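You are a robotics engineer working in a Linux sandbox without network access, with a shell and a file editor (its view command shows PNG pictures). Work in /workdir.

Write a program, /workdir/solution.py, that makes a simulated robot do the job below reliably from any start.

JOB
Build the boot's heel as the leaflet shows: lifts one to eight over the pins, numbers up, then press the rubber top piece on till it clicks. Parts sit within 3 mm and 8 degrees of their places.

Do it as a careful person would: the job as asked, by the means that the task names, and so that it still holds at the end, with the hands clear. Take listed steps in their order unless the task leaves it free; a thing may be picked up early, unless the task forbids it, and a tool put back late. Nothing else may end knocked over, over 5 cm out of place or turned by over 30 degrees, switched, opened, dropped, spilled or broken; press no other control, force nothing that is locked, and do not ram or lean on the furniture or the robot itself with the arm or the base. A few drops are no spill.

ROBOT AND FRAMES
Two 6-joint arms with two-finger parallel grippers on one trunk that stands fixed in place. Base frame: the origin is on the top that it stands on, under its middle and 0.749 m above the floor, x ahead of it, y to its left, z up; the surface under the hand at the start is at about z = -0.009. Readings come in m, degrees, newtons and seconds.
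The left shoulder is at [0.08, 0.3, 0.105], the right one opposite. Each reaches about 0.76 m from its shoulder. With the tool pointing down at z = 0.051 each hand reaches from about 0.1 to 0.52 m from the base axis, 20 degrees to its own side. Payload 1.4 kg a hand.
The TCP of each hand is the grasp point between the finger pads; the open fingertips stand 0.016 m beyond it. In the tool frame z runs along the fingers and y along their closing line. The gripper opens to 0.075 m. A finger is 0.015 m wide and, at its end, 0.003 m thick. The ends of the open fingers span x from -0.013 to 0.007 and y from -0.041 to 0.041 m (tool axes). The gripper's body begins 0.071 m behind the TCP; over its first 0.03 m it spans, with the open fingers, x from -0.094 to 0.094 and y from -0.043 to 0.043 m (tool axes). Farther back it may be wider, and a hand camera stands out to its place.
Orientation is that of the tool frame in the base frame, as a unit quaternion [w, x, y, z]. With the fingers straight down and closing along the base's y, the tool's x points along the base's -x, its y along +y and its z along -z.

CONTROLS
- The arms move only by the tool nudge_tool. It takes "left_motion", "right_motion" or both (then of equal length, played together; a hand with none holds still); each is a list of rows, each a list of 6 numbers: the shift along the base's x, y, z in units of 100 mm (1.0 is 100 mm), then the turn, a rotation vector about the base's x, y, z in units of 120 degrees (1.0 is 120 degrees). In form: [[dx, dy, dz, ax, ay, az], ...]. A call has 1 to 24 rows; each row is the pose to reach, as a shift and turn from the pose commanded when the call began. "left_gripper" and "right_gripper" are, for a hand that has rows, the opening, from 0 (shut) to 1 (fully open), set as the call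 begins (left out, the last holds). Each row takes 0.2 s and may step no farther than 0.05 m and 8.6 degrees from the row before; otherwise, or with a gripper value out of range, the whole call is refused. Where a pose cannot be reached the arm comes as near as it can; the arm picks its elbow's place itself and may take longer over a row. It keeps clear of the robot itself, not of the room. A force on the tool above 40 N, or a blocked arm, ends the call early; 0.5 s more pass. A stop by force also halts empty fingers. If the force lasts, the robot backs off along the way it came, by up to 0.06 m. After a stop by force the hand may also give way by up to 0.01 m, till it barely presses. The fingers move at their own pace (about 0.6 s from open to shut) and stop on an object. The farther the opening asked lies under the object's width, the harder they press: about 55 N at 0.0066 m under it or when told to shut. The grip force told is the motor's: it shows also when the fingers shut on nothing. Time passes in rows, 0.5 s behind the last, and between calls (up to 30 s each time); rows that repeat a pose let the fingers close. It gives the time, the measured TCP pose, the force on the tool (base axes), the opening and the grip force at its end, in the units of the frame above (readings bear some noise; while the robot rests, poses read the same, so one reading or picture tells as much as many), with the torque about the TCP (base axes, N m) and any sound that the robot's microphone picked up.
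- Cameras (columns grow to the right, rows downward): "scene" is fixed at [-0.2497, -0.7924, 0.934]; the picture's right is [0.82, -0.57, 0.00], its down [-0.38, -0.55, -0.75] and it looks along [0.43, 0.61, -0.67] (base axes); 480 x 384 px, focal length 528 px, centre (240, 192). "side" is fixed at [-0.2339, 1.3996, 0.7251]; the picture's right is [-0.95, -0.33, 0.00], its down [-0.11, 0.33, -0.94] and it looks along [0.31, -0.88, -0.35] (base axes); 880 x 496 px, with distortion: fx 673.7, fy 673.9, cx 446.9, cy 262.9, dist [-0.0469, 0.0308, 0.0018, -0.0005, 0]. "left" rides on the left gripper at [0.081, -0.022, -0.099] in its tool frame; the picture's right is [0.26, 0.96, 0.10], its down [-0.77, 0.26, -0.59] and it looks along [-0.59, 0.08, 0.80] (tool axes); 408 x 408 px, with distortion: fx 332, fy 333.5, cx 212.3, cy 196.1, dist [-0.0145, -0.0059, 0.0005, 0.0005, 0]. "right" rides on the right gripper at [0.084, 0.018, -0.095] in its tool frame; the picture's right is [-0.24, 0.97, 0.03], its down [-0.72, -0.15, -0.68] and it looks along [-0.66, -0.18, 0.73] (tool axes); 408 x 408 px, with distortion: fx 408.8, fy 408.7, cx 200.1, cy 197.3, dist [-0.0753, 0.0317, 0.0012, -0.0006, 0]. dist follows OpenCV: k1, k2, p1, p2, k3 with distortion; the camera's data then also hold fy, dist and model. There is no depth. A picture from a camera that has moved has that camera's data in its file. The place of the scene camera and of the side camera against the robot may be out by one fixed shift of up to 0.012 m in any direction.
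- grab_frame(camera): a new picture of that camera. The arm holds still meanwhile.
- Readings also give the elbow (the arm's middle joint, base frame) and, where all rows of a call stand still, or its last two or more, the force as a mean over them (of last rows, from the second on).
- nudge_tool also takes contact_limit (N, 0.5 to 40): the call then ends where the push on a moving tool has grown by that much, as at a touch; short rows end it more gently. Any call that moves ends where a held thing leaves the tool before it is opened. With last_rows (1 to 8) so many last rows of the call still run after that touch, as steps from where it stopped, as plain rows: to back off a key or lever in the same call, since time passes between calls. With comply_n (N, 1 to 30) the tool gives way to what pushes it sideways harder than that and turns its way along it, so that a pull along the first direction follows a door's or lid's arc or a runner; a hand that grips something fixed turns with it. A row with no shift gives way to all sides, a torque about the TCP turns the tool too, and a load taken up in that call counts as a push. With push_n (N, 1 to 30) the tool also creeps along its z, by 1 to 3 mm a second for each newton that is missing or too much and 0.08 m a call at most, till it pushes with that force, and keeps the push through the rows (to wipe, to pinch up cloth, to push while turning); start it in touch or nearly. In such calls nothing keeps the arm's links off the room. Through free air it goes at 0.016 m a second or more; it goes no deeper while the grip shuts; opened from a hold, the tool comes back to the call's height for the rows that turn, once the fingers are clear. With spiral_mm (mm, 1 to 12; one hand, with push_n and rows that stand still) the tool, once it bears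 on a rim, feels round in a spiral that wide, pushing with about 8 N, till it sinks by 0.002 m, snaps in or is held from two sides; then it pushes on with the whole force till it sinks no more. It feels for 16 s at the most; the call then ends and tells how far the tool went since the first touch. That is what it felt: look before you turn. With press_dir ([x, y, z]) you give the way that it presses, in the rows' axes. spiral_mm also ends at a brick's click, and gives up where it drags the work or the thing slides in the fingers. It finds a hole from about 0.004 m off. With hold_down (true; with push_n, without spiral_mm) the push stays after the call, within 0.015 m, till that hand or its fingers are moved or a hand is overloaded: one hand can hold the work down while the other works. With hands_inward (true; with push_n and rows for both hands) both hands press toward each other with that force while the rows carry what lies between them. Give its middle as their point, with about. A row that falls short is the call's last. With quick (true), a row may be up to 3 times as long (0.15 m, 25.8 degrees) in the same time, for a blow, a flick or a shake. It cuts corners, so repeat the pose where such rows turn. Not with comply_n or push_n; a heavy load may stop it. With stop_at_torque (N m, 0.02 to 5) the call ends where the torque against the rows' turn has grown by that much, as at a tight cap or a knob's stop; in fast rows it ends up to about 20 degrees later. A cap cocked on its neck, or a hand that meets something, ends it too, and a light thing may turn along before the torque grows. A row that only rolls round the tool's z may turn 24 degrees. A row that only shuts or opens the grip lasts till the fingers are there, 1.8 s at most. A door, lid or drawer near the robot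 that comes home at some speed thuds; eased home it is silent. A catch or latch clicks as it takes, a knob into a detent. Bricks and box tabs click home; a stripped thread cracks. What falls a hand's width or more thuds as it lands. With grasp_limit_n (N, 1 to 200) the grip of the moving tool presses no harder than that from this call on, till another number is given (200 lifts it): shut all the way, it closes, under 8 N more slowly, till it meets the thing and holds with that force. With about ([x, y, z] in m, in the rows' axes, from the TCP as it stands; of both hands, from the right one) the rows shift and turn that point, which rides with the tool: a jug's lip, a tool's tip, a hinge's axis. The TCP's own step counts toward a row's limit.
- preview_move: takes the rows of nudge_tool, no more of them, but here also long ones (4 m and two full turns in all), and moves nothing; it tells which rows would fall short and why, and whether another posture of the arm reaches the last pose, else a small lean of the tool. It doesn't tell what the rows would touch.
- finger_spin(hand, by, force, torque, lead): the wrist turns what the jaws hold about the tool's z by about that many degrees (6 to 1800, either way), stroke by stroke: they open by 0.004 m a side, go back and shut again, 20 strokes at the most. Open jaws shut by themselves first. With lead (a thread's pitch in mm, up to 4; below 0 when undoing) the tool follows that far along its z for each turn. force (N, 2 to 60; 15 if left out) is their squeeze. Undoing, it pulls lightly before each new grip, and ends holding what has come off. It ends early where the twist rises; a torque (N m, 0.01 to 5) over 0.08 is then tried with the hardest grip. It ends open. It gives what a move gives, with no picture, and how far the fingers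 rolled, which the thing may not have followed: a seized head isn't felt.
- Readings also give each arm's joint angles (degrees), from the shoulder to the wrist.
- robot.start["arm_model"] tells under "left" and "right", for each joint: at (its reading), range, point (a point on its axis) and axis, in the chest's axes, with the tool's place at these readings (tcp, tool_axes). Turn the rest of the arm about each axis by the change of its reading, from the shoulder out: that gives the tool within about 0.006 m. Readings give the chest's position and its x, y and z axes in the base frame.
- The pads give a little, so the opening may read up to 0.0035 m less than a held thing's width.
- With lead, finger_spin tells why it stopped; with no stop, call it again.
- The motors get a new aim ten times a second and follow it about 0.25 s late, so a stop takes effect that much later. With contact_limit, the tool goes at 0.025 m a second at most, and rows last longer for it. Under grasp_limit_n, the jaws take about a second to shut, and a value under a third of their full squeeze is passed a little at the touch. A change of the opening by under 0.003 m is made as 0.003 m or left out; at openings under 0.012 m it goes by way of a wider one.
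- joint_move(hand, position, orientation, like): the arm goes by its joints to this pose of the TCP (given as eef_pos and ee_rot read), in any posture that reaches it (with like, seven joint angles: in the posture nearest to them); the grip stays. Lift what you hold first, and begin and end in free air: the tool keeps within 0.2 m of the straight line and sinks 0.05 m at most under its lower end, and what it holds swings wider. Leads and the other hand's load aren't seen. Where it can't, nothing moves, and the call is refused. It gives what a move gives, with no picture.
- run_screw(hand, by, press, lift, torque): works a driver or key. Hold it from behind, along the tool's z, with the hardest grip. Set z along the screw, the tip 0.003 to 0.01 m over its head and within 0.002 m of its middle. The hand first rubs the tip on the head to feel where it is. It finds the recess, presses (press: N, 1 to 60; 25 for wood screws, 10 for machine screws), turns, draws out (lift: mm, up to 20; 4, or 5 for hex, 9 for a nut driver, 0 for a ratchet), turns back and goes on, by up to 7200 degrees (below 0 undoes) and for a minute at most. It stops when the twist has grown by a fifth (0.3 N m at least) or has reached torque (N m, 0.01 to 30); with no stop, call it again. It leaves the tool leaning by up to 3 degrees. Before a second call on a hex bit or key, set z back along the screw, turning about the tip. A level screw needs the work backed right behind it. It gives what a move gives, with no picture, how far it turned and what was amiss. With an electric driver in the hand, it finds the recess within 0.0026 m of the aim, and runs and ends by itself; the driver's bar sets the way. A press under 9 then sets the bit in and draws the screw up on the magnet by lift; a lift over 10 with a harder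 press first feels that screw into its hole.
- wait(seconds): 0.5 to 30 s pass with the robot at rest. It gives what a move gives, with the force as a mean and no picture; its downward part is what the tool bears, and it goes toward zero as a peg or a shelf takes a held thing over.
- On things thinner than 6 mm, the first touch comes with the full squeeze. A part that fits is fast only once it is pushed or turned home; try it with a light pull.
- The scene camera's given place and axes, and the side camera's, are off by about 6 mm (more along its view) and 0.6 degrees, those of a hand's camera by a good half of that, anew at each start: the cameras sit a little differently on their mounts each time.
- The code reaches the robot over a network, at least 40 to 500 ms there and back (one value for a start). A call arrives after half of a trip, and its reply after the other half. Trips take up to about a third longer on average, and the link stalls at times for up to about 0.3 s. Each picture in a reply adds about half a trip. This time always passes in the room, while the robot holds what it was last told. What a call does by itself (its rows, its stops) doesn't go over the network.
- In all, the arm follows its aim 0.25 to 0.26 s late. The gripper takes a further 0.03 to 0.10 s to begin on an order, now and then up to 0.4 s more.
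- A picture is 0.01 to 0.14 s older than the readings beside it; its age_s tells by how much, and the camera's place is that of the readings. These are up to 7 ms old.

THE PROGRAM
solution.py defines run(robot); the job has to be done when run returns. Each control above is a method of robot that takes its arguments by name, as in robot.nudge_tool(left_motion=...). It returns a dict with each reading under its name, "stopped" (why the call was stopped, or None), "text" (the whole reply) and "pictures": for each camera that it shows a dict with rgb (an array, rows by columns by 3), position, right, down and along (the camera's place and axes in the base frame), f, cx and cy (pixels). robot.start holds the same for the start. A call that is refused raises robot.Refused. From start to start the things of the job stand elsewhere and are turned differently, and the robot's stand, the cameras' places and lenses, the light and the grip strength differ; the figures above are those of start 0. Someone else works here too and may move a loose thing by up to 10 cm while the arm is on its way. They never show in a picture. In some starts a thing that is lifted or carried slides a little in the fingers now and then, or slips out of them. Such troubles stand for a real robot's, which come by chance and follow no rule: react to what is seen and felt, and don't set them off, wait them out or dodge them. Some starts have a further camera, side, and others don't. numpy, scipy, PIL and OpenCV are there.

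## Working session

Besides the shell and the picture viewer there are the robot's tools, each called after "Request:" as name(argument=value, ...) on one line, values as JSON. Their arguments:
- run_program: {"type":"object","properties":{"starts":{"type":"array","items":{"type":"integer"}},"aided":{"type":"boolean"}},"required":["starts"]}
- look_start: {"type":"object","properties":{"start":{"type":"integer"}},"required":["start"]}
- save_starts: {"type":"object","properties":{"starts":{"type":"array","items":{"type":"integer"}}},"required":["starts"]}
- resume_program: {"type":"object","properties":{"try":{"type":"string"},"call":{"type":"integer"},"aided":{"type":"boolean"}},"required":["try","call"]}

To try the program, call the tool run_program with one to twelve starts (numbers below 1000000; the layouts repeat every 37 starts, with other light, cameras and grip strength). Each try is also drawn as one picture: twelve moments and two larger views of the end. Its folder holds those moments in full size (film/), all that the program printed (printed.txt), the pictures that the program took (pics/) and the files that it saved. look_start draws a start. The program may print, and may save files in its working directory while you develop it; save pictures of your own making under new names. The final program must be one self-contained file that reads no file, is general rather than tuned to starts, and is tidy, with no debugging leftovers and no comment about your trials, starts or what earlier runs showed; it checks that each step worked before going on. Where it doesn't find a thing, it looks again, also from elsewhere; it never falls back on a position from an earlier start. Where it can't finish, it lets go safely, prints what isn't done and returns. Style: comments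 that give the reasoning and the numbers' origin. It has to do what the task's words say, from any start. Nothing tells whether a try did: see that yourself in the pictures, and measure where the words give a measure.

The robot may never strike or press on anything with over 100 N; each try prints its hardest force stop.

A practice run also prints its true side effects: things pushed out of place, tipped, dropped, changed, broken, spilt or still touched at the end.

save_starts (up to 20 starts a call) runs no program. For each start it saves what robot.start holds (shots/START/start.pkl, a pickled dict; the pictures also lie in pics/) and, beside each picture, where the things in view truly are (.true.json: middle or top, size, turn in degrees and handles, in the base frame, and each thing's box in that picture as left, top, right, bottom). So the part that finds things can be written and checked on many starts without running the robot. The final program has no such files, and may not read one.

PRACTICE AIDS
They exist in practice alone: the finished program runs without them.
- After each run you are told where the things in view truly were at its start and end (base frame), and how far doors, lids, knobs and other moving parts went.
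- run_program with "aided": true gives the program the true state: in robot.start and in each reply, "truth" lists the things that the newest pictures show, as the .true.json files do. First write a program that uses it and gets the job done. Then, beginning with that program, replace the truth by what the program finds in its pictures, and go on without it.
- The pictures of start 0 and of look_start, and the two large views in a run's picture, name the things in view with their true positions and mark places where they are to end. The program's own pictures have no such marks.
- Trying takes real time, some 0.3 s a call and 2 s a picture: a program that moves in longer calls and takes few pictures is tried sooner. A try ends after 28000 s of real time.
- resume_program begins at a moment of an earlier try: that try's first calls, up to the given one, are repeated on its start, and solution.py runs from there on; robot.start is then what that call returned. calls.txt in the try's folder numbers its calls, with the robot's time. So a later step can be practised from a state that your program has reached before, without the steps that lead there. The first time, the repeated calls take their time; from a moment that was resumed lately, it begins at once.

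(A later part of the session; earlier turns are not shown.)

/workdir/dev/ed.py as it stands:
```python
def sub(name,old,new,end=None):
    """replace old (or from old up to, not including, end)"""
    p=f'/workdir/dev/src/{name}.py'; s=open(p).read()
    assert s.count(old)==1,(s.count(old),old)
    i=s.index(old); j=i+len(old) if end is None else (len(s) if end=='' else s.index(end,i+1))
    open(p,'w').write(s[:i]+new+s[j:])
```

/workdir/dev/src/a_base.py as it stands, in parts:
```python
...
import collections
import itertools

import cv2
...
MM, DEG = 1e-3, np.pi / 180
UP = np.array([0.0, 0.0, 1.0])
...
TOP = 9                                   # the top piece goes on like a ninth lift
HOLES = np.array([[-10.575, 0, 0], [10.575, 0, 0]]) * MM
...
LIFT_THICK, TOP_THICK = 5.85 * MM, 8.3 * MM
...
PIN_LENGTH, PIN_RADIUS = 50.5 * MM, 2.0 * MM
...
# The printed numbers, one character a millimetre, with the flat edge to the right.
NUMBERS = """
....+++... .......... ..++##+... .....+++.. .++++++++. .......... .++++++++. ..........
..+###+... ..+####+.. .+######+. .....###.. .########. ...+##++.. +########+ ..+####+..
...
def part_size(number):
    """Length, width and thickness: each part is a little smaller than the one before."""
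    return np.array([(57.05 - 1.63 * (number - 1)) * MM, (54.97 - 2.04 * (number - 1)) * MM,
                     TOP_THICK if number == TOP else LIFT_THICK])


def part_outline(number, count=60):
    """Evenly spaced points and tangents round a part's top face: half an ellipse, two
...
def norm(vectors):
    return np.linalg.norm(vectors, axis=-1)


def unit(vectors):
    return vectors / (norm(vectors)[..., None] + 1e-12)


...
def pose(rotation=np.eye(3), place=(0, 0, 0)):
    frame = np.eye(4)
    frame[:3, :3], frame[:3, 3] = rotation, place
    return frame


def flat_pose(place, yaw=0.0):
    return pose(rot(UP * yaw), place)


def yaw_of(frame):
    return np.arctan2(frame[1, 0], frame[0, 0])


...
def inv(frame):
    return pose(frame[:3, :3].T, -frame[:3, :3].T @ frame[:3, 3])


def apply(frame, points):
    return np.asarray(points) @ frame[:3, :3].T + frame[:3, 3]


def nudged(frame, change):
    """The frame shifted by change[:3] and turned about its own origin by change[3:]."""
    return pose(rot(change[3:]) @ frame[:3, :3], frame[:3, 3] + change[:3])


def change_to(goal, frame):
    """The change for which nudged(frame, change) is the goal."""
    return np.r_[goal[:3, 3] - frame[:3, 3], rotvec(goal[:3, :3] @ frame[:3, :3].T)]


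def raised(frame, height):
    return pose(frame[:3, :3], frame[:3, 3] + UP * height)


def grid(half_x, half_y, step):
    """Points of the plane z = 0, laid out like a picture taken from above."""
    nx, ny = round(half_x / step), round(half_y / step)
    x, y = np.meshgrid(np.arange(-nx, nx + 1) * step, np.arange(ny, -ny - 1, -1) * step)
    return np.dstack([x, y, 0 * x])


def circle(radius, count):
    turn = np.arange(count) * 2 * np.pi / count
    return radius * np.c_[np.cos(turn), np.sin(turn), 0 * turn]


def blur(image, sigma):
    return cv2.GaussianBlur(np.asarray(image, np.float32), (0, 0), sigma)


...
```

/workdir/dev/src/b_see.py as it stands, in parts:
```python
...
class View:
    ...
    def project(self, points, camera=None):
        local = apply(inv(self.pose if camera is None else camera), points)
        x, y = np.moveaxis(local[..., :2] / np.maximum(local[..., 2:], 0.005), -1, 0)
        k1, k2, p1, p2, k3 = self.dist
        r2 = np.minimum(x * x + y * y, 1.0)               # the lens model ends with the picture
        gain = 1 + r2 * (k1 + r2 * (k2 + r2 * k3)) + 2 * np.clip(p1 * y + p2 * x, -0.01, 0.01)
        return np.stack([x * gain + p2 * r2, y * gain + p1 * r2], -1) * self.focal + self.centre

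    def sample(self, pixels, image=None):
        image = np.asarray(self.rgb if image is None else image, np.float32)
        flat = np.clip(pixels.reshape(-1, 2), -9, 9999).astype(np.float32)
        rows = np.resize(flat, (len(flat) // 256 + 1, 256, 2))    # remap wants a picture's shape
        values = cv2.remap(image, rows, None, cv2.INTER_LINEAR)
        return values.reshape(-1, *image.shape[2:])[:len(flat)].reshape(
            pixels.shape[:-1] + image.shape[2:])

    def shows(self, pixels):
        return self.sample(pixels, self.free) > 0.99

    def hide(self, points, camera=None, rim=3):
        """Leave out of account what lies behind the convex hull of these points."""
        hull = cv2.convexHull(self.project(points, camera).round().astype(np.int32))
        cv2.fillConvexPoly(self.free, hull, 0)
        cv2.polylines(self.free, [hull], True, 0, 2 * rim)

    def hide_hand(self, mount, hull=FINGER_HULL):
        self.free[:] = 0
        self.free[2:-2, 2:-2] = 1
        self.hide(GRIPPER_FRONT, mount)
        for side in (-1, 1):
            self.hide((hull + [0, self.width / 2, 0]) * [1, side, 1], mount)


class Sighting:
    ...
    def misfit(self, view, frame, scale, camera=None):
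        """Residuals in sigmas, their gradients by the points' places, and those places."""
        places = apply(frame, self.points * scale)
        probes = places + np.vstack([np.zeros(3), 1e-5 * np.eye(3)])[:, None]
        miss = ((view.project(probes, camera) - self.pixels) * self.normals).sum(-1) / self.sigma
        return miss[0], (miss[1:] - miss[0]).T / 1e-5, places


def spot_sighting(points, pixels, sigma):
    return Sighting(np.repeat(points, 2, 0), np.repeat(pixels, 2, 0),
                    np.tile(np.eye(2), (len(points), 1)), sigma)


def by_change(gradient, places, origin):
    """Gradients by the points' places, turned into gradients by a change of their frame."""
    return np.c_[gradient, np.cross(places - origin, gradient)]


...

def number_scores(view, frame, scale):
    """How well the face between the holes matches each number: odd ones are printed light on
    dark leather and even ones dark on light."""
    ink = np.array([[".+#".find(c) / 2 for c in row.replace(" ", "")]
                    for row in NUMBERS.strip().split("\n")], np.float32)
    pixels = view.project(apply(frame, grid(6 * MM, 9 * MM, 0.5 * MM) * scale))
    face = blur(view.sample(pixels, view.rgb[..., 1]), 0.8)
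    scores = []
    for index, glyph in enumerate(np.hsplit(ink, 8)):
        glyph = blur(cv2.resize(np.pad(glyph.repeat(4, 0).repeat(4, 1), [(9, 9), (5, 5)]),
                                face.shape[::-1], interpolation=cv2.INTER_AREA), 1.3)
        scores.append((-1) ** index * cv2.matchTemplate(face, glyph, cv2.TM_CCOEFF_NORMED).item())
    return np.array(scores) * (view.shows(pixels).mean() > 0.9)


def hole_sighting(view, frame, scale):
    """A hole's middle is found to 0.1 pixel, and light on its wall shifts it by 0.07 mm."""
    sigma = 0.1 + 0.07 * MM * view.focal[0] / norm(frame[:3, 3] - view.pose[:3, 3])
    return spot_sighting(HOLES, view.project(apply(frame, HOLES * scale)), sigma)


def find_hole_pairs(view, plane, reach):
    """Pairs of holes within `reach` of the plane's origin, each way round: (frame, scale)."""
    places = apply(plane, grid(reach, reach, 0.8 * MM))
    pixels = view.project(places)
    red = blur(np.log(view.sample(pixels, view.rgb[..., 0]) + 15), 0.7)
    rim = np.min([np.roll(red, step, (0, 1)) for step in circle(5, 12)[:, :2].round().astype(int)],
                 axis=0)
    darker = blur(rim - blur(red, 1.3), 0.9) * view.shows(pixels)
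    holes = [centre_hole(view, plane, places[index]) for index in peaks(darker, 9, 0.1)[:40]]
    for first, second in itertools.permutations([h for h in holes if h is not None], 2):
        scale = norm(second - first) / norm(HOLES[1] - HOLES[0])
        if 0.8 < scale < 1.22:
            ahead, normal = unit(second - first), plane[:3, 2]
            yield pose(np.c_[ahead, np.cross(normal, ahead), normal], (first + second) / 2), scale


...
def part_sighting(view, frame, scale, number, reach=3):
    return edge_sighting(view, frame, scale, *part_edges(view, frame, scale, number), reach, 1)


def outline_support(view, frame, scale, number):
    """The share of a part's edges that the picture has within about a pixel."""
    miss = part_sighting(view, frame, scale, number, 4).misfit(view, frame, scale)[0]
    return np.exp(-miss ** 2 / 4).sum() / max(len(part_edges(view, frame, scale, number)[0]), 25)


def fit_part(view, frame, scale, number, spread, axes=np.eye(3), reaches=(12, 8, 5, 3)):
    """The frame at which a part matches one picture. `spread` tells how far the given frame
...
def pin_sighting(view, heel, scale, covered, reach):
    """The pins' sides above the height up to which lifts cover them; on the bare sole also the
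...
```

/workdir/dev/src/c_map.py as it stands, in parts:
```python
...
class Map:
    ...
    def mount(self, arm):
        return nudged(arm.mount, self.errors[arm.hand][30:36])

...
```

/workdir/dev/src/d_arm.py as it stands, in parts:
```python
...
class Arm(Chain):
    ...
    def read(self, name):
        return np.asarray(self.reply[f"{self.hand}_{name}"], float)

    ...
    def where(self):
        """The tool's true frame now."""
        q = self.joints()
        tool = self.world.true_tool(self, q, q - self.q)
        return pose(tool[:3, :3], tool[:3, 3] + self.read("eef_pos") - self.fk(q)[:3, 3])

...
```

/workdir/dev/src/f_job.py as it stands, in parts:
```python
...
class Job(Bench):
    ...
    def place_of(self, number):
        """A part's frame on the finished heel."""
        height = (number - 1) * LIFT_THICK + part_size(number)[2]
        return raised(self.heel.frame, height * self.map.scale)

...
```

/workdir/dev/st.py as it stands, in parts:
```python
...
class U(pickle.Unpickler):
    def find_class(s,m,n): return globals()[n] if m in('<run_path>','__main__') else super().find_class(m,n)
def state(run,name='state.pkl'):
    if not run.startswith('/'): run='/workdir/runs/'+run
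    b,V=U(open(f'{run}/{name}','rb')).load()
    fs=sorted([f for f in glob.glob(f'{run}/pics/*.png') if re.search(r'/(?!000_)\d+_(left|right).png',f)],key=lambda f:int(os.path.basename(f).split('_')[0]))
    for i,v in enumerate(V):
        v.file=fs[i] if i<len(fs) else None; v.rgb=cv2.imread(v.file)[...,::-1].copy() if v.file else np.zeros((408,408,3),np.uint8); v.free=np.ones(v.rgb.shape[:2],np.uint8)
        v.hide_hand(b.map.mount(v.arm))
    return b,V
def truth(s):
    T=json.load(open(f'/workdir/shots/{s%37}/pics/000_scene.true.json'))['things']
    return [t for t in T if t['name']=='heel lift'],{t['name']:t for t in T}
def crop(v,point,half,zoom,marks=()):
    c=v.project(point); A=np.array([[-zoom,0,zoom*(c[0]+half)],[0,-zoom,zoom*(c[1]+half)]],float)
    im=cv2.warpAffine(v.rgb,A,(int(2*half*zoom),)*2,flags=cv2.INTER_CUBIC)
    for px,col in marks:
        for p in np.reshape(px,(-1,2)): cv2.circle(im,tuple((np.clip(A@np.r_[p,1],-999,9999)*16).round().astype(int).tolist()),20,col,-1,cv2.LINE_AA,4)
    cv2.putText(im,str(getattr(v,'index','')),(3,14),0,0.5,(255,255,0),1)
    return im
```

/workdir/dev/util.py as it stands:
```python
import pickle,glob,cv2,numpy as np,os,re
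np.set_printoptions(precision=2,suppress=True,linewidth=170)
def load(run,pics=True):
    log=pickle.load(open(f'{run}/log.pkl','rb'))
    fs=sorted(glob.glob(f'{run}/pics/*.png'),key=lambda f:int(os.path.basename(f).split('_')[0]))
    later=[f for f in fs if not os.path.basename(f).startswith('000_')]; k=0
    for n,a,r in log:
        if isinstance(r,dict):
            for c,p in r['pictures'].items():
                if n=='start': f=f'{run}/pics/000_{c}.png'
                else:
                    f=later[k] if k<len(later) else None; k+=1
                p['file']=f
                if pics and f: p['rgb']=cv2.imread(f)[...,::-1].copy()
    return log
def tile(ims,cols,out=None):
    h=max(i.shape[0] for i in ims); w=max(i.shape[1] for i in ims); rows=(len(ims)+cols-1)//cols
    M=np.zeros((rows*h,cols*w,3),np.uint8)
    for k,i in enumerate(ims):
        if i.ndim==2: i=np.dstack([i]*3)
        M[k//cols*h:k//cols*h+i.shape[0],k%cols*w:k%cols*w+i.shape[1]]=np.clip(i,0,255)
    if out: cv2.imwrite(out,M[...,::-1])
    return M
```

View /tmp/o.png

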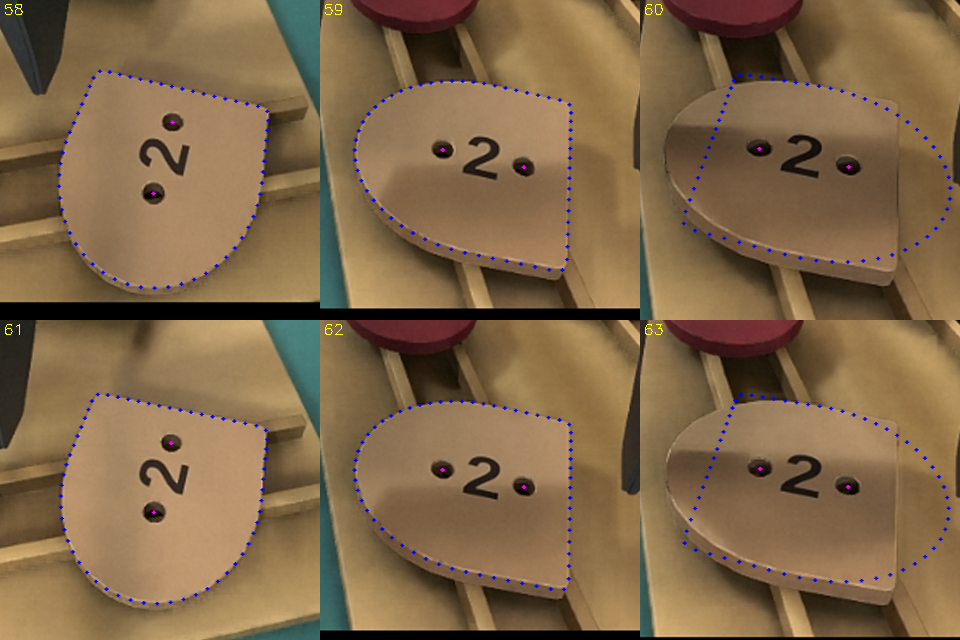

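```bash
cd /workdir/dev; export OMP_NUM_THREADS=1; rm -f /tmp/o.png; cat > loc.py <<'E'
from st import *
def local(b,v,under,stacked):
    M=b.map; s=M.scale; f=v.tool@v.held
    v.hide_hand(M.mount(v.arm)); o=part_outline(v.number)[0]; v.hide(apply(f,np.vstack([o,o-UP*part_size(v.number)[2]])*s))
    heel=b.heel.frame; rel=inv(heel)@under.frame if stacked else None; g=heel
    st=np.diag(1/np.array([3*MM,3*MM,3*MM,.5*DEG,.5*DEG,.5*DEG]))
    for reach in (12,8,5,4):
        S=[(np.eye(4),pin_sighting(v,heel,s,stacked*LIFT_THICK,reach))] if stacked<8 else []
        if stacked: S.append((rel,part_sighting(v,heel@rel,s,stacked,reach)))
        for _ in range(3):
            R=[st]; m=[st@change_to(heel,g)]
            for r,sg in S:
                miss,gr,pl=sg.misfit(v,heel@r,s); w=(1+(4*miss*sg.sigma/reach)**2)**-.5
                R.append(by_change(gr,pl,heel[:3,3])*w[:,None]); m.append(miss*w)
            heel=nudged(heel,-np.linalg.lstsq(np.vstack(R),np.concatenate(m),rcond=None)[0])
    return heel,S
if __name__=='__main__':
  b,V=state(sys.argv[1]); M=b.map; ims=[]
  und={round(t.height/LIFT_THICK):t for v in V for t,_ in v.sightings if t.heel}
  for k,t in und.items(): print('lift',k,change_to(inv(b.heel.frame)@t.frame,np.eye(4))/np.repeat([MM,DEG],3))
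  for i in map(int,sys.argv[2:]):
    v=V[i]; heel,S=local(b,v,und.get(v.number-1),v.number-1); f=v.tool@v.held
    c=change_to(inv(heel)@f,raised(np.eye(4),(PIN_LENGTH+part_size(v.number)[2])*M.scale)); ray=unit(f[:3,3]-v.pose[:3,3])@heel[:3,:3]
    print(i,'rel',c/np.repeat([MM,DEG],3),'if touching',(c[:3]-ray*c[2]/ray[2])[:2]/MM,'ray',ray,'shift',(heel-b.heel.frame)[:3,3]@heel[:3,:3]/MM)
    ims.append(crop(v,(f[:3,3]+heel[:3,3])/2,125,2,[(sg.pixels,(255,0,255)) for r,sg in S]+[(v.project(apply(heel@r,sg.points*M.scale)),(0,0,255)) for r,sg in S]+[(v.project(apply(heel,(HOLES+UP*PIN_LENGTH)*M.scale)),(0,255,0))]))
  tile(ims[:6],3,'/tmp/o.png')
E
python3 loc.py 014_start14 46 48 49 50 51 52 53;  python3 loc.py 014_start21 40 41 42 47 52 53
```

```text
lift 1 [-0.64 -0.78  6.01  0.1  -0.07  2.25]
46 rel [ 3.08 -0.55 -0.5  -0.13 -0.55 -0.23] if touching [ 2.41 -0.64] ray [ 0.8   0.11 -0.59] shift [-3.13  0.22  4.57]
48 rel [ 1.7  -0.25  0.8   0.01 -0.74  0.02] if touching [ 2.78 -0.09] ray [ 0.8   0.11 -0.59] shift [-3.04  0.19  5.02]
49 rel [ 2.24 -0.98 -6.58 -0.56 -1.81 -0.  ] if touching [-6.93 -2.3 ] ray [ 0.81  0.12 -0.58] shift [-4.25 -0.27  4.56]
50 rel [ 0.32 -1.76 -3.01 -0.33 -3.99  1.53] if touching [-4.44 -2.49] ray [ 0.84  0.13 -0.53] shift [ 0.36 -0.64 -1.24]
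51 rel [ 0.91  0.59  0.53 -0.91 -0.36 -0.65] if touching [1.65 0.69] ray [ 0.81  0.1  -0.58] shift [-2.53 -0.22  4.3 ]
52 rel [ 0.45  0.67 -8.68 -1.06 -1.07 -0.58] if touching [-11.96  -1.04] ray [ 0.81  0.11 -0.57] shift [-2.83 -1.47  5.91]
53 rel [ 2.92  0.37 -8.47 -0.72 -3.83 -0.15] if touching [-11.05  -1.59] ray [ 0.85  0.12 -0.51] shift [-3.67 -2.19  4.7 ]
lift 1 [-0.11  0.13  5.87 -0.01  0.01 -0.01]
40 rel [-1.01  0.66  4.2   0.45 -0.4  -0.21] if touching [-1.07  5.43] ray [-0.01  0.75 -0.66] shift [ 0.02 -0.39  0.67]
41 rel [-0.88  0.22 -2.64  1.99 -0.22 -0.61] if touching [-0.85 -2.96] ray [-0.01  0.77 -0.64] shift [ 0.28 -0.78  0.28]
42 rel [-0.51  2.44 -3.95  7.89  0.53  0.81] if touching [-0.46 -3.1 ] ray [-0.01  0.81 -0.58] shift [-0.04 -1.65 -0.9 ]
47 rel [-0.13 -0.31 -2.53  2.21 -0.2  -0.12] if touching [-0.06 -3.27] ray [-0.02  0.76 -0.65] shift [ 0.27 -0.86 -0.02]
52 rel [-0.29  0.73  1.82  0.64 -0.15  0.44] if touching [-0.36  2.65] ray [-0.03  0.73 -0.69] shift [ 0.1  -0.42  0.69]
53 rel [ -0.2    2.6  -14.57   0.96   0.04  -0.23] if touching [  0.27 -12.98] ray [-0.02  0.73 -0.68] shift [ 0.05 -1.48 -1.22]
```

View /tmp/o.png

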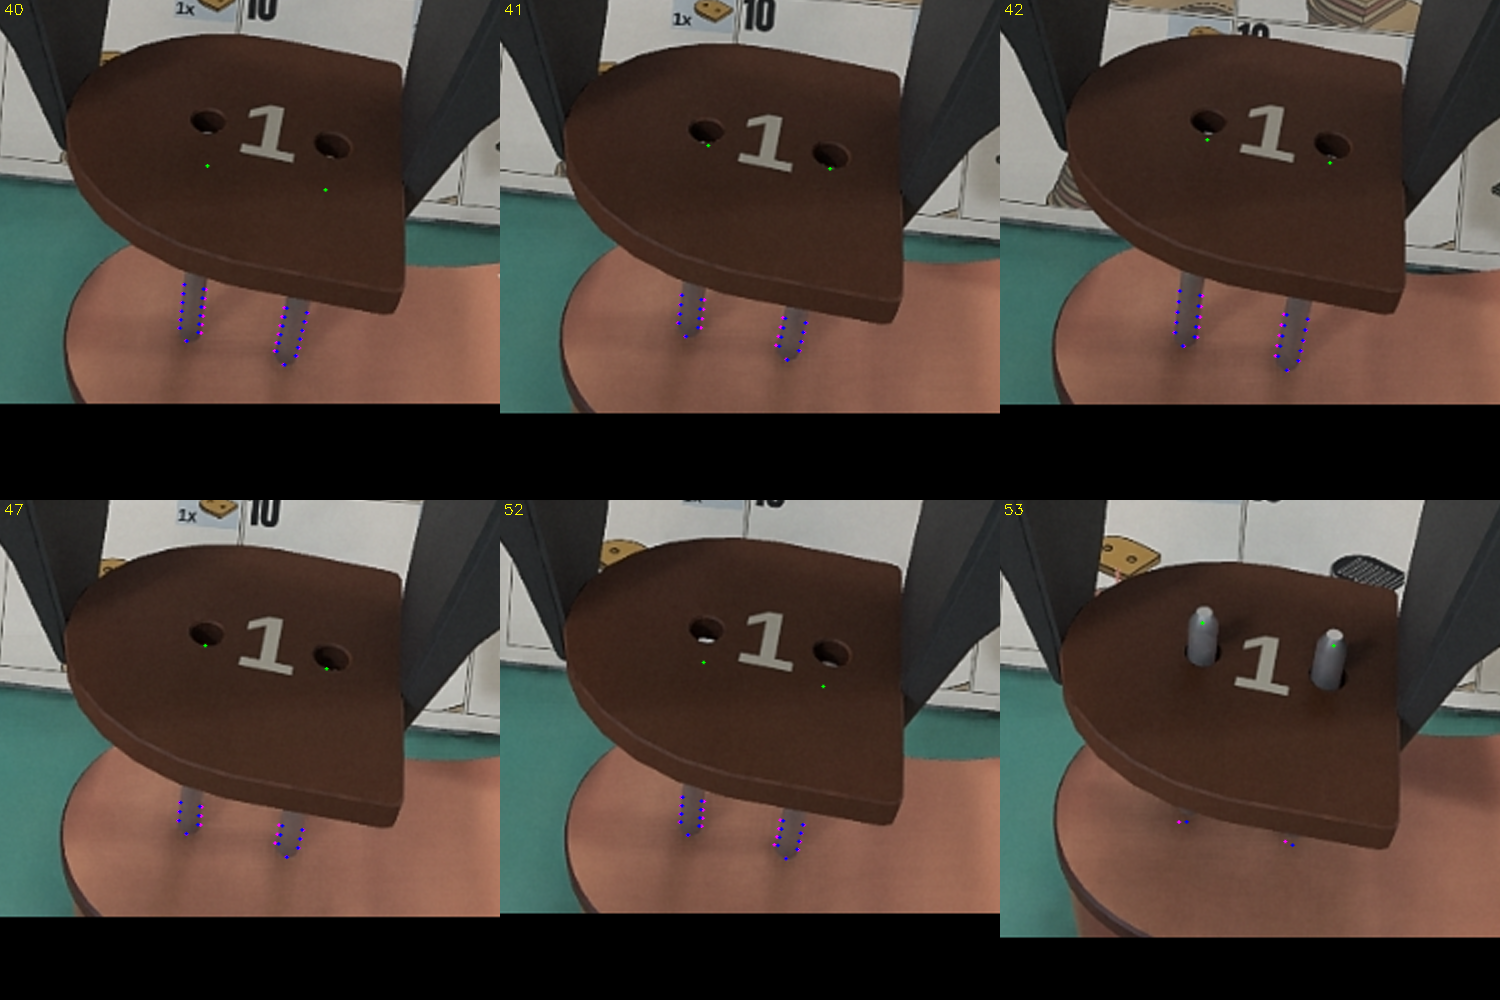

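```bash
cd /workdir/dev; export OMP_NUM_THREADS=1; rm -f /tmp/o.png; cat > holes.py <<'E'
from st import *
def grey(v,f,s):
    def ratio(p):
        r,g,b=v.sample(v.project(apply(f,p*s))).mean(-2).T
        return np.log((b+8)/(r+8))
    ins=ratio(HOLES[:,None]+circle(0.7*MM,6)+MM*UP); face=ratio(HOLES[:,None]+np.array([[0,5.5,0],[0,-5.5,0],[0,7,0],[0,-7,0]])*MM)
    return ins-face
ims=[]
for run in sys.argv[1:]:
  b,V=state(run); M=b.map; R={0:[],1:[]}
  for v in V:
    if not hasattr(v,'held') or v.width>0.07: continue
    f=v.tool@v.held; c=change_to(f,raised(b.heel.frame,(PIN_LENGTH+LIFT_THICK)*M.scale))
    if norm(c[:2])>0.01 or v.number==9: continue
    g=grey(v,f,M.scale); R[int(c[2]<-6*MM)].append('%d/%d:%.2f,%.2f'%(v.index,v.number,*g))
    if c[2]<-6*MM or g.max()>0.25: ims.append(crop(v,f[:3,3],45,2))
  print('above',*R[0]); print('through',*R[1])
tile(ims[:24],8,'/tmp/o.png')
E
python3 holes.py 014_start0 014_start14 014_start21
```

```text
above 41/1:0.07,0.07 42/1:-0.05,0.26 48/2:-0.25,-0.27 54/3:0.02,0.26 55/3:0.08,0.26 61/4:-0.34,-0.25 67/5:0.32,-0.01 68/5:0.29,0.00 74/6:0.03,0.05 75/6:0.07,0.04 81/7:-0.14,-0.29 83/7:-0.31,-0.28 84/7:-0.21,-0.25 94/8:0.04,0.06 95/8:0.00,0.03
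through 43/1:0.20,0.49 49/2:0.27,0.30 56/3:0.37,0.64 62/4:0.28,0.17 69/5:0.26,0.22 76/6:0.31,0.56 85/7:0.29,0.24 96/8:0.63,0.61
above 35/1:0.01,0.04 36/1:-0.01,-0.01 46/2:-0.17,-0.59 47/2:-0.16,-0.69 48/2:-0.16,-0.59 49/2:-0.16,-0.48 50/2:-0.15,-0.56 51/2:-0.17,-0.74 52/2:-0.16,-0.49 53/2:-0.17,-0.54
through 37/1:0.27,0.27
above 39/1:-0.03,0.04 40/1:-0.02,-0.01 41/1:-0.06,-0.01 42/1:0.00,-0.04 43/1:0.03,0.03 44/1:-0.02,0.04 45/1:-0.02,0.04 46/1:0.01,-0.02 47/1:-0.04,-0.01 48/1:0.00,-0.04 49/1:0.05,0.00 50/1:-0.01,0.01 51/1:-0.02,-0.02 52/1:-0.05,0.01
through 53/1:0.21,0.19
```

View /tmp/o.png

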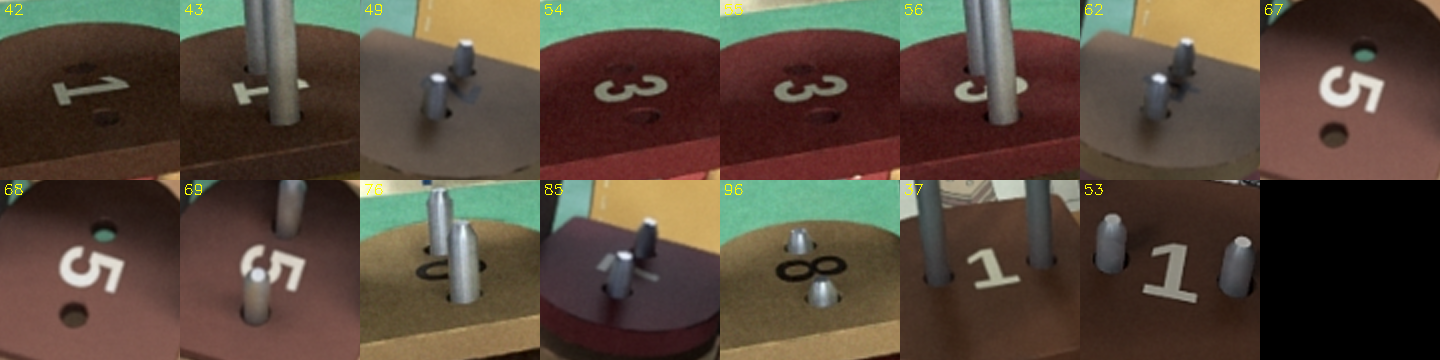

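```bash
cd /workdir/dev; export OMP_NUM_THREADS=1; rm -f /tmp/o.png; cat > sight.py <<'E'
from st import *
b,V=state(sys.argv[1]); M=b.map; ims=[]
print('heel',b.heel.frame[:3,3]/MM,yaw_of(b.heel.frame)/DEG,'seat',(b.heel.frame[2,3]-M.bench)/M.scale/MM)
for i in map(int,sys.argv[2:]):
    v=V[i]; S=[(t,sg) for t,sg in v.sightings if t is b.heel or t.heel]
    print(i,v.arm.hand,[(len(sg.points),np.abs(sg.misfit(v,t.frame,M.scale)[0]).mean().round(1).item()) for t,sg in S],'jit',(v.jitter/M.JITTER).round(1))
    ims.append(crop(v,apply(b.heel.frame,25*MM*UP),100,2,[(sg.pixels,(255,0,255)) for t,sg in S]+[(v.project(apply(t.frame,sg.points*M.scale)),(0,0,255)) for t,sg in S]+[(v.project(apply(b.heel.frame,(HOLES+UP*PIN_LENGTH)*M.scale)),(0,255,0))]))
tile(ims,3,'/tmp/o.png')
E
python3 sight.py 014_start14 27 30 31 38 46 48
```

```text
heel [226.43 -22.68 116.03] -45.81319367261238 seat 123.12034821644119
27 right [] jit [0. 0. 0. 0. 0. 0.]
30 left [(66, 0.9)] jit [-0.7  0.6  0.8  0.7  0.4  0.2]
31 left [(34, 0.2)] jit [ 0.1  0.3  0.5  0.5  0.  -0.1]
38 right [(56, 1.0), (38, 0.9)] jit [-0.3 -0.3 -0.5 -0.6  0.1 -0.4]
46 left [(7, 0.6), (48, 0.9)] jit [-0.3  0.  -0.3 -0.5  0.1 -0.2]
48 left [(7, 0.6), (48, 1.0)] jit [-0.1  0.3 -0.3 -0.9  0.1 -0.1]
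```

View /tmp/o.png

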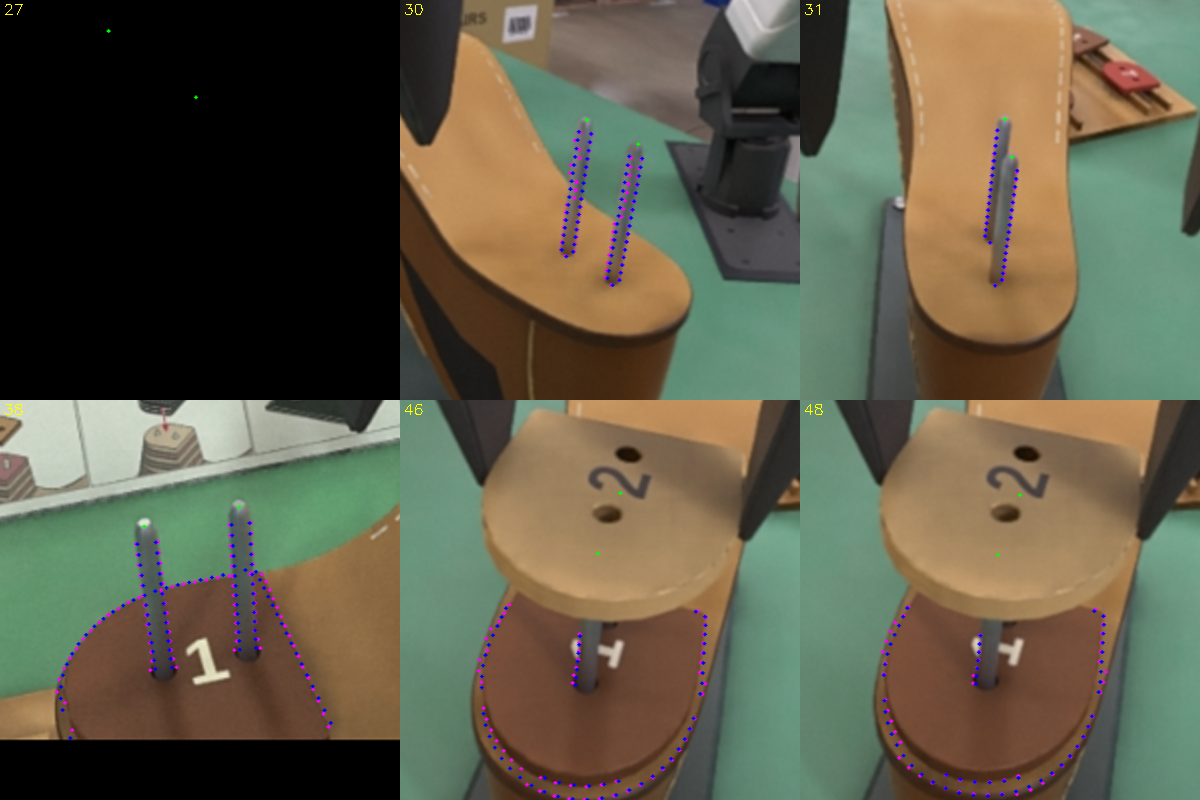

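```bash
cd /workdir/dev; export OMP_NUM_THREADS=1; cp -r src src_old1; python3 - <<'E'
from ed import sub
sub('b_see','def number_scores(','''@functools.lru_cache(None)
def glyph(number):
    """A number's ink on the points of NUMBER_FIELD, about as blurred as a camera shows it."""
    ink = np.array([[".+#".find(c) / 2 for c in row.split()[number - 1]]
                    for row in NUMBERS.strip().split("\\n")], np.float32)
    ink = np.pad(ink.repeat(4, 0).repeat(4, 1), [(9, 9), (5, 5)])
    return blur(cv2.resize(ink, None, fx=0.5, fy=0.5, interpolation=cv2.INTER_AREA), 1.3)


def number_field(margin=0):
    return grid(6 * MM + margin, 9 * MM + margin, 0.5 * MM)


def strokes(view, frame, scale, margin=0):
    """The dark and the light strokes between a lift's holes, rid of shadows. Even numbers are
    printed dark on light leather, and odd ones light on dark."""
    pixels = view.project(apply(frame, number_field(margin + 4 * MM) * scale))
    face = blur(np.log(view.sample(pixels, view.rgb[..., 1]) + 15), 0.8)
    disc = cv2.getStructuringElement(cv2.MORPH_ELLIPSE, (17, 17))
    return [(cv2.morphologyEx(face, kind, disc) * view.shows(pixels))[8:-8, 8:-8]
            for kind in (cv2.MORPH_BLACKHAT, cv2.MORPH_TOPHAT)]


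def number_scores(view, frame, scale):
    """How well the face between the holes matches each number."""
    marks = strokes(view, frame, scale)
    shown = view.shows(view.project(apply(frame, number_field() * scale))).mean() > 0.9
    return shown * np.ravel([cv2.matchTemplate(marks[number % 2], glyph(number), cv2.TM_CCOEFF_NORMED)
                             for number in range(1, TOP)])


def find_number(view, frame, scale, number, reach=7 * MM):
    """Seek the number of a lift on the pins near this frame: (match, shift of the frame).
    The stack's layers are too much alike to tell by their edges which is the uppermost."""
    behind = -unit(apply(inv(frame), view.pose[:3, 3]) * [1, 1, 0])
    apart = number_field() - HOLES[:, None, None]
    apart -= behind * np.maximum(apart @ behind, 0)[..., None]
    beside_pins = (norm(apart).min(0) > PIN_RADIUS + MM).astype(np.float32)
    match = cv2.matchTemplate(strokes(view, frame, scale, reach)[number % 2], glyph(number),
                              cv2.TM_CCOEFF_NORMED, mask=beside_pins)
    match = np.where(abs(match) <= 1, match, 0)
    shift = grid(reach, reach, 0.5 * MM).reshape(-1, 3)[match.argmax()]
    return match.max(), frame[:3, :3] @ shift * scale


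''','def hole_sighting')
sub('b_see','on the points of NUMBER_FIELD','on the points of number_field()')
sub('a_base','import itertools\n','import functools\nimport itertools\n')
E
cat > num.py <<'E'
from st import *
old={}; exec(''.join(open(f).read() for f in sorted(glob.glob('/workdir/dev/src_old1/[a-z]_*.py'))),old)
R=[]
for run in sys.argv[1:]:
  b,V=state(run); M=b.map; L,_=truth(int(run.split('start')[1])); out=[]
  for v in V:
    for t,sg in v.sightings:
      if len(sg.points)==4 and not t.heel and t is not b.heel:
        n=np.argmin([norm(np.array(l['centre'][:2])-t.frame[:2,3]) for l in L]); row=[]
        for fn in (old['number_scores'],number_scores):
          a=np.array([fn(v,t.frame@flat_pose([0,0,0],y),M.scale) for y in (0,np.pi)]); 
          if run=='014_start21' and n==1 and abs(yaw_of(t.frame)/DEG-148)<5: a=a[::-1].copy()
          good=a[0,n]; a[0,n]=0
          if n==7: a[1,n]=0
          row+=[good,a.max()]
        R.append(row+[n+1,norm(t.frame[:3,3]-v.pose[:3,3])])
    if hasattr(v,'held') and v.number<10:
      n=v.number if v.width>0.07 else v.number-1
      if 0<n<9 and norm((v.tool-b.heel.frame)[:2,3])<0.03 and (v.width>0.07 or n<4 and v.sightings):
        r=[find_number(v,b.place_of(k),M.scale,k) for k in (n,min(n+1,8))]
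        out.append('%d/%d: %.2f %s (%.2f)'%(v.index,n,r[0][0],(r[0][1][:2]/MM).round(1),r[1][0]))
  print(*out,sep='; ')
R=np.array(R)
for k in (0,2): print('good',np.percentile(R[:,k],[0,2,10,50]),'wrong',np.percentile(R[:,k+1],[50,90,98,100]),'margin',np.percentile(R[:,k]-R[:,k+1],[0,1,2,10,50]))
print(len(R),R[np.argsort(R[:,2]-R[:,3])[:6]])
E
python3 num.py 014_start0 014_start14 014_start21
```

```text
44/1: 0.96 [0.2 1. ] (0.65); 48/1: 0.97 [-0.2 -1. ] (0.62); 50/2: 0.92 [ 0.5 -0.1] (0.68); 54/2: 0.94 [0.6 0.4] (0.46); 57/3: 0.95 [-0.4  0.6] (0.74); 61/3: 0.96 [-0.8 -1.4] (0.85); 63/4: 0.94 [-0.1 -0.5] (0.49); 70/5: 0.96 [0. 0.] (0.59); 77/6: 0.95 [0.1 0.5] (0.51); 86/7: 0.98 [-0.1 -0.5] (0.57); 97/8: 0.96 [-0.1 -0.5] (0.96)
38/1: 0.98 [0.3 0.3] (0.32); 46/1: 0.98 [ 1.3 -1.4] (0.66); 47/1: 0.98 [ 1.7 -1.7] (0.65); 48/1: 0.98 [ 1.7 -1.7] (0.66); 51/1: 0.97 [ 1.3 -2.1] (0.63); 54/2: 0.49 [-0.6  2.7] (0.48)
54/1: 0.97 [ 0.5 -0.1] (0.50)
good [0.67 0.76 0.84 0.95] wrong [0.77 0.87 0.9  0.91] margin [-0.11 -0.09  0.03  0.05  0.16]
good [0.64 0.71 0.84 0.95] wrong [0.76 0.86 0.9  0.92] margin [-0.15 -0.13  0.02  0.05  0.17]
385 [[0.67 0.76 0.65 0.8  2.   0.15]
 [0.67 0.76 0.64 0.78 2.   0.15]
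 [0.67 0.78 0.65 0.78 2.   0.14]
 [0.68 0.77 0.66 0.8  2.   0.15]
 [0.68 0.77 0.66 0.79 2.   0.15]
 [0.79 0.78 0.71 0.76 6.   0.67]]
```

```bash
cd /workdir/dev; export OMP_NUM_THREADS=1; rm -f /tmp/o.png; python3 - <<'E'
from st import *
b,V=state('014_start21'); M=b.map; ims=[]
for i in (59,60):
    v=V[i]
    for t,sg in v.sightings:
        if norm(t.frame[:2,3]-[0.234,0.41])<0.02:
          for y in (0,np.pi):
            f=t.frame@flat_pose([0,0,0],y); print(i,y,number_scores(v,f,M.scale))
            ims+=[v.sample(v.project(apply(f,number_field()*M.scale))),strokes(v,f,M.scale)[0]*300]
ims.append(glyph(2)*255)
tile([cv2.resize(i,None,fx=4,fy=4) for i in ims],9,'/tmp/o.png')
E
```

```text
59 0 [ 0.01  0.77  0.04  0.39  0.26  0.5  -0.08  0.65]
59 3.141592653589793 [ 0.03  0.74  0.08  0.35  0.27  0.58 -0.08  0.67]
60 0 [ 0.05  0.78  0.11  0.36  0.33  0.52 -0.11  0.63]
60 3.141592653589793 [ 0.05  0.65  0.06  0.45  0.28  0.5  -0.05  0.64]
```

View /tmp/o.png

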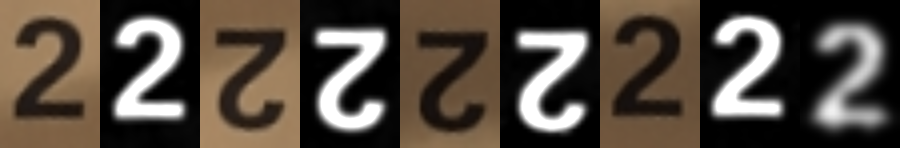

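```bash
cd /workdir/dev; export OMP_NUM_THREADS=1; cat > learn.py <<'E'
from st import *
A={n:[] for n in range(1,9)}; S=[]
for run in sys.argv[1:]:
  b,V=state(run); M=b.map; L,_=truth(int(run.split('start')[1]))
  for v in V:
    for t,sg in v.sightings:
      d=norm(t.frame[:3,3]-v.pose[:3,3])
      if len(sg.points)==4 and not t.heel and t is not b.heel and d<0.24:
        n=1+np.argmin([norm(np.array(l['centre'][:2])-t.frame[:2,3]) for l in L])
        if run=='014_start21' and n==2 and v.index>59: continue
        f=fit_part(v,t.frame,M.scale,n,[MM,MM,.1*MM,.1*DEG,.1*DEG,DEG],reaches=(4,3))
        if outline_support(v,f,M.scale,n)<0.8 or not v.shows(v.project(apply(f,number_field(6*MM)))).all(): continue
        st=strokes(v,f,M.scale,2*MM)[n%2]; m=cv2.matchTemplate(st,glyph(n),cv2.TM_CCOEFF_NORMED)
        mm=cv2.resize(m,None,fx=5,fy=5,interpolation=cv2.INTER_CUBIC); r,c=np.unravel_index(mm.argmax(),mm.shape); sh=np.array([c-22,22-r,0])*0.1*MM
        cam=apply(inv(f),v.pose[:3,3]); away=-cam[:2]/cam[2]
        J=np.array([v.project(apply(f,e*MM))-v.project(f[:3,3]) for e in np.eye(3)[:2]]).T
        hs=np.linalg.solve(J,(sg.pixels-v.project(apply(f,sg.points*M.scale))).mean(0))
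        S.append([n,*sh[:2]/MM,*away,*hs]); A[n].append((v,f,M.scale,sh,away))
S=np.array(S); X=np.vstack([np.c_[np.eye(8)[S[:,0].astype(int)-1],np.zeros((len(S),8)),S[:,3]],np.c_[np.zeros((len(S),8)),np.eye(8)[S[:,0].astype(int)-1],S[:,4]]])
for k in (5,1):
    y=np.r_[S[:,k],S[:,k+1]]; co=np.linalg.lstsq(X,y,rcond=None)[0]; print(co,np.std(y-X@co))
G=[]
for n in A:
    g=[strokes(v,f@pose(place=sh-np.array([co[n-1],co[7+n],0])*MM+np.array([.25,-.25,0])*0),s)[n%2] for v,f,s,sh,away in A[n]]
    g=np.mean([x/np.percentile(x,95) for x in g],0); G.append(g[5:32:2,3:22:2])
print([len(a) for a in A.values()])
txt='\n'.join(' '.join(''.join('.+#'[int(np.clip(np.round((x-0.04)*2.25),0,2))] for x in g[r]) for g in G) for r in range(14))
print(txt); open('/tmp/numbers.txt','w').write(txt)
E
python3 learn.py 014_start0 014_start14 014_start21
```

```text
[-0.03  0.05 -0.08 -0.07  0.21 -0.05 -0.05 -0.01  0.07  0.01  0.04  0.07  0.02 -0.14 -0.1  -0.07 -0.22] 0.1469471442465798
[ 0.02 -0.16 -0.22 -0.18  0.28 -0.29 -0.09 -0.15  0.03  0.09 -0.2  -0.16  0.12  0.12  0.07  0.01  0.42] 0.12519282970595808
[11, 11, 15, 5, 8, 1, 4, 4]
...++++... ....++.... ..+++++... .....+++.. .++++++++. .......... ++++++++++ ..........
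..+###+... ..+####+.. .+######.. ....+###.. .+#######+ ..+####+.. #########+ ..+####+..
.#####+... .+##++##+. +###+###+. ....+###.. .###+++++. .+##++##.. +########+ .###++##+.
+##+##+... .##+..+##. +##+.+###. ...+####.. .###...... .##+..++.. .....+###+ .##...+#+.
.+.+##+... ......+##. .++..+###. ..+#++##.. .###++++.. .##....... .....###+. .##...+#+.
...+##+... ......##+. ...++###+. ..++.+##.. .#######+. +#+.+++... ....+###+. .+#+..##+.
...+##+... .....+##.. ...####+.. .+#+..##.. .########+ +#######.. ...+###+.. ..+####+..
...+##+... ....+##+.. ...+####+. +#+..+##.. .++++++##+ +##+..+#+. ...+##+... .+##++##..
....##+... ...###.... .....+###. +#++++##+. ......+### +##...+##. ..+###+... +##...+##.
...+##+... ..##+..... +++...###+ #########+ .++...+### +##...+##. ..+###+... +##...+##.
...+##+... .+#+...... ###+.+###+ +++++###+. +###+++##+ .##+..+#+. ..+##+.... +##...+##.
+########+ +###+++++. +#######+. .....+##.. .########+ .+##++##+. ..###+.... .##+.+##+.
+########+ +########. .+#####++. ......#+.. .+######+. ..+####+.. .+###+.... .+#####+..
.+++++++++ .......... ...++++... .......... ...++++... ....++.... ..+++..... ....++....
```

```bash
cd /workdir/dev; export OMP_NUM_THREADS=1; python3 - <<'E'
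from ed import sub
sub('a_base','NUMBERS = """','NUMBERS = """\n'+open('/tmp/numbers.txt').read()+'\n','"""\n\nOPEN')
sub('b_see','''def number_field(margin=0):
    return grid(6 * MM + margin, 9 * MM + margin, 0.5 * MM)''','''def number_field(margin=0):
    """Points on the print, which shows half a millimetre over the bevelled edges."""
    return grid(6 * MM + margin, 9 * MM + margin, 0.5 * MM) + 0.5 * MM * UP''')
sub('b_see','    marks = strokes(view, frame, scale)\n','''    marks = strokes(view, frame, scale, 0.5 * MM)
    scores = [cv2.matchTemplate(marks[number % 2], glyph(number), cv2.TM_CCOEFF_NORMED).max()
              for number in range(1, TOP)]
    shown = view.shows(view.project(apply(frame, number_field() * scale))).mean() > 0.9
    return np.array(scores) * shown


''','def find_number')
sub('b_see','''    """A hole's middle is found''','''    """A hole's middle is found to 0.1 pixel. Light on its wall makes it seem 0.2 mm deeper
    and shifts it by some 0.07 mm."""
    sigma = 0.1 + 0.07 * MM * view.focal[0] / norm(frame[:3, 3] - view.pose[:3, 3])
    return spot_sighting(HOLES - 0.2 * MM * UP, view.project(apply(frame, HOLES * scale)), sigma)


''','def find_hole_pairs')
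E
python3 num.py 014_start0 014_start14 014_start21 | tail -8; rm -f /tmp/o.png; python3 - <<'E'
from st import *
log=load('/workdir/runs/014_start0',False); k=0
for i,(n,a,r) in enumerate(log):
    k+=n=='grab_frame'
    if k in(100,103) and n!='grab_frame': print(k,i,a.get('left_gripper'),r['left_eef_pos'],r['left_width'],r['left_wrist_force'])
b,V=state('014_start0'); M=b.map; ims=[]; print(M.bench)
for i in (98,99,100,101,102):
    v=V[i]
    for t,sg in v.sightings:
        print(i,len(sg.points),t.frame[:3,3]/MM,round(yaw_of(t.frame)/DEG),outline_support(v,t.frame,M.scale,9))
        ims.append(crop(v,t.frame[:3,3],90,2,[(sg.pixels,(255,0,255)),(v.project(apply(t.frame,sg.points*M.scale)),(0,0,255))]))
for i in (108,111,113):
    v=V[i]; f=v.tool@v.held; sg=part_sighting(v,f,M.scale,9); ims.append(crop(v,f[:3,3],90,2,[(sg.pixels,(255,0,255)),(v.project(apply(f,sg.points*M.scale)),(0,0,255))]))
tile([(i/255.)**0.6*255 for i in ims],4,'/tmp/o.png')
E
```

```text
good [0.67 0.76 0.84 0.95] wrong [0.77 0.87 0.9  0.91] margin [-0.11 -0.09  0.03  0.05  0.16]
good [0.68 0.87 0.94 0.97] wrong [0.81 0.89 0.92 0.92] margin [-0.05  0.04  0.05  0.07  0.16]
385 [[0.79 0.78 0.71 0.76 6.   0.67]
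 [0.79 0.72 0.68 0.66 6.   0.68]
 [0.88 0.84 0.87 0.84 5.   0.61]
 [0.96 0.91 0.96 0.92 8.   0.46]
 [0.89 0.84 0.93 0.89 8.   0.52]
 [0.93 0.89 0.96 0.91 8.   0.53]]
100 352 0.721578304397904 [0.1533, 0.1598, 0.0251] 0.0546 [0.8, 1.0, 0.6]
100 353 None [0.153, 0.1579, 0.0155] 0.0546 [-0.5, -0.7, 4.8]
100 354 0.0 [0.1533, 0.1589, 0.015] 0.0333 [0.1, -1.2, 2.2]
100 355 1.0 [0.1529, 0.1587, 0.0148] 0.0749 [0.7, -2.9, 2.8]
100 356 None [0.1542, 0.1622, 0.0659] 0.0749 [1.6, -1.7, -2.5]
100 357 1.0 [0.1983, 0.2203, 0.1099] 0.0749 [1.7, -2.8, 2.8]
103 367 0.721641205672209 [0.1543, 0.1593, 0.0273] 0.0539 [1.0, 0.3, 2.3]
103 368 None [0.1539, 0.1583, 0.0153] 0.0539 [-0.2, 0.9, 2.5]
103 369 0.0 [0.1542, 0.1588, 0.0145] 0.0336 [0.0, -0.4, 0.4]
103 370 None [0.1549, 0.1628, 0.0542] 0.0333 [-0.1, -0.2, -3.8]
-0.00652891572197017
98 60 [146.69 170.72   1.75] 58 0.9706437851662155
99 60 [146.69 170.72   1.75] 58 0.9539680992588123
100 60 [147.09 170.81   1.82] 57 0.9827403944843547
101 60 [147.09 170.81   1.82] 57 0.9712512426850199
102 60 [147.09 170.81   1.82] 57 0.9475327976780809
```

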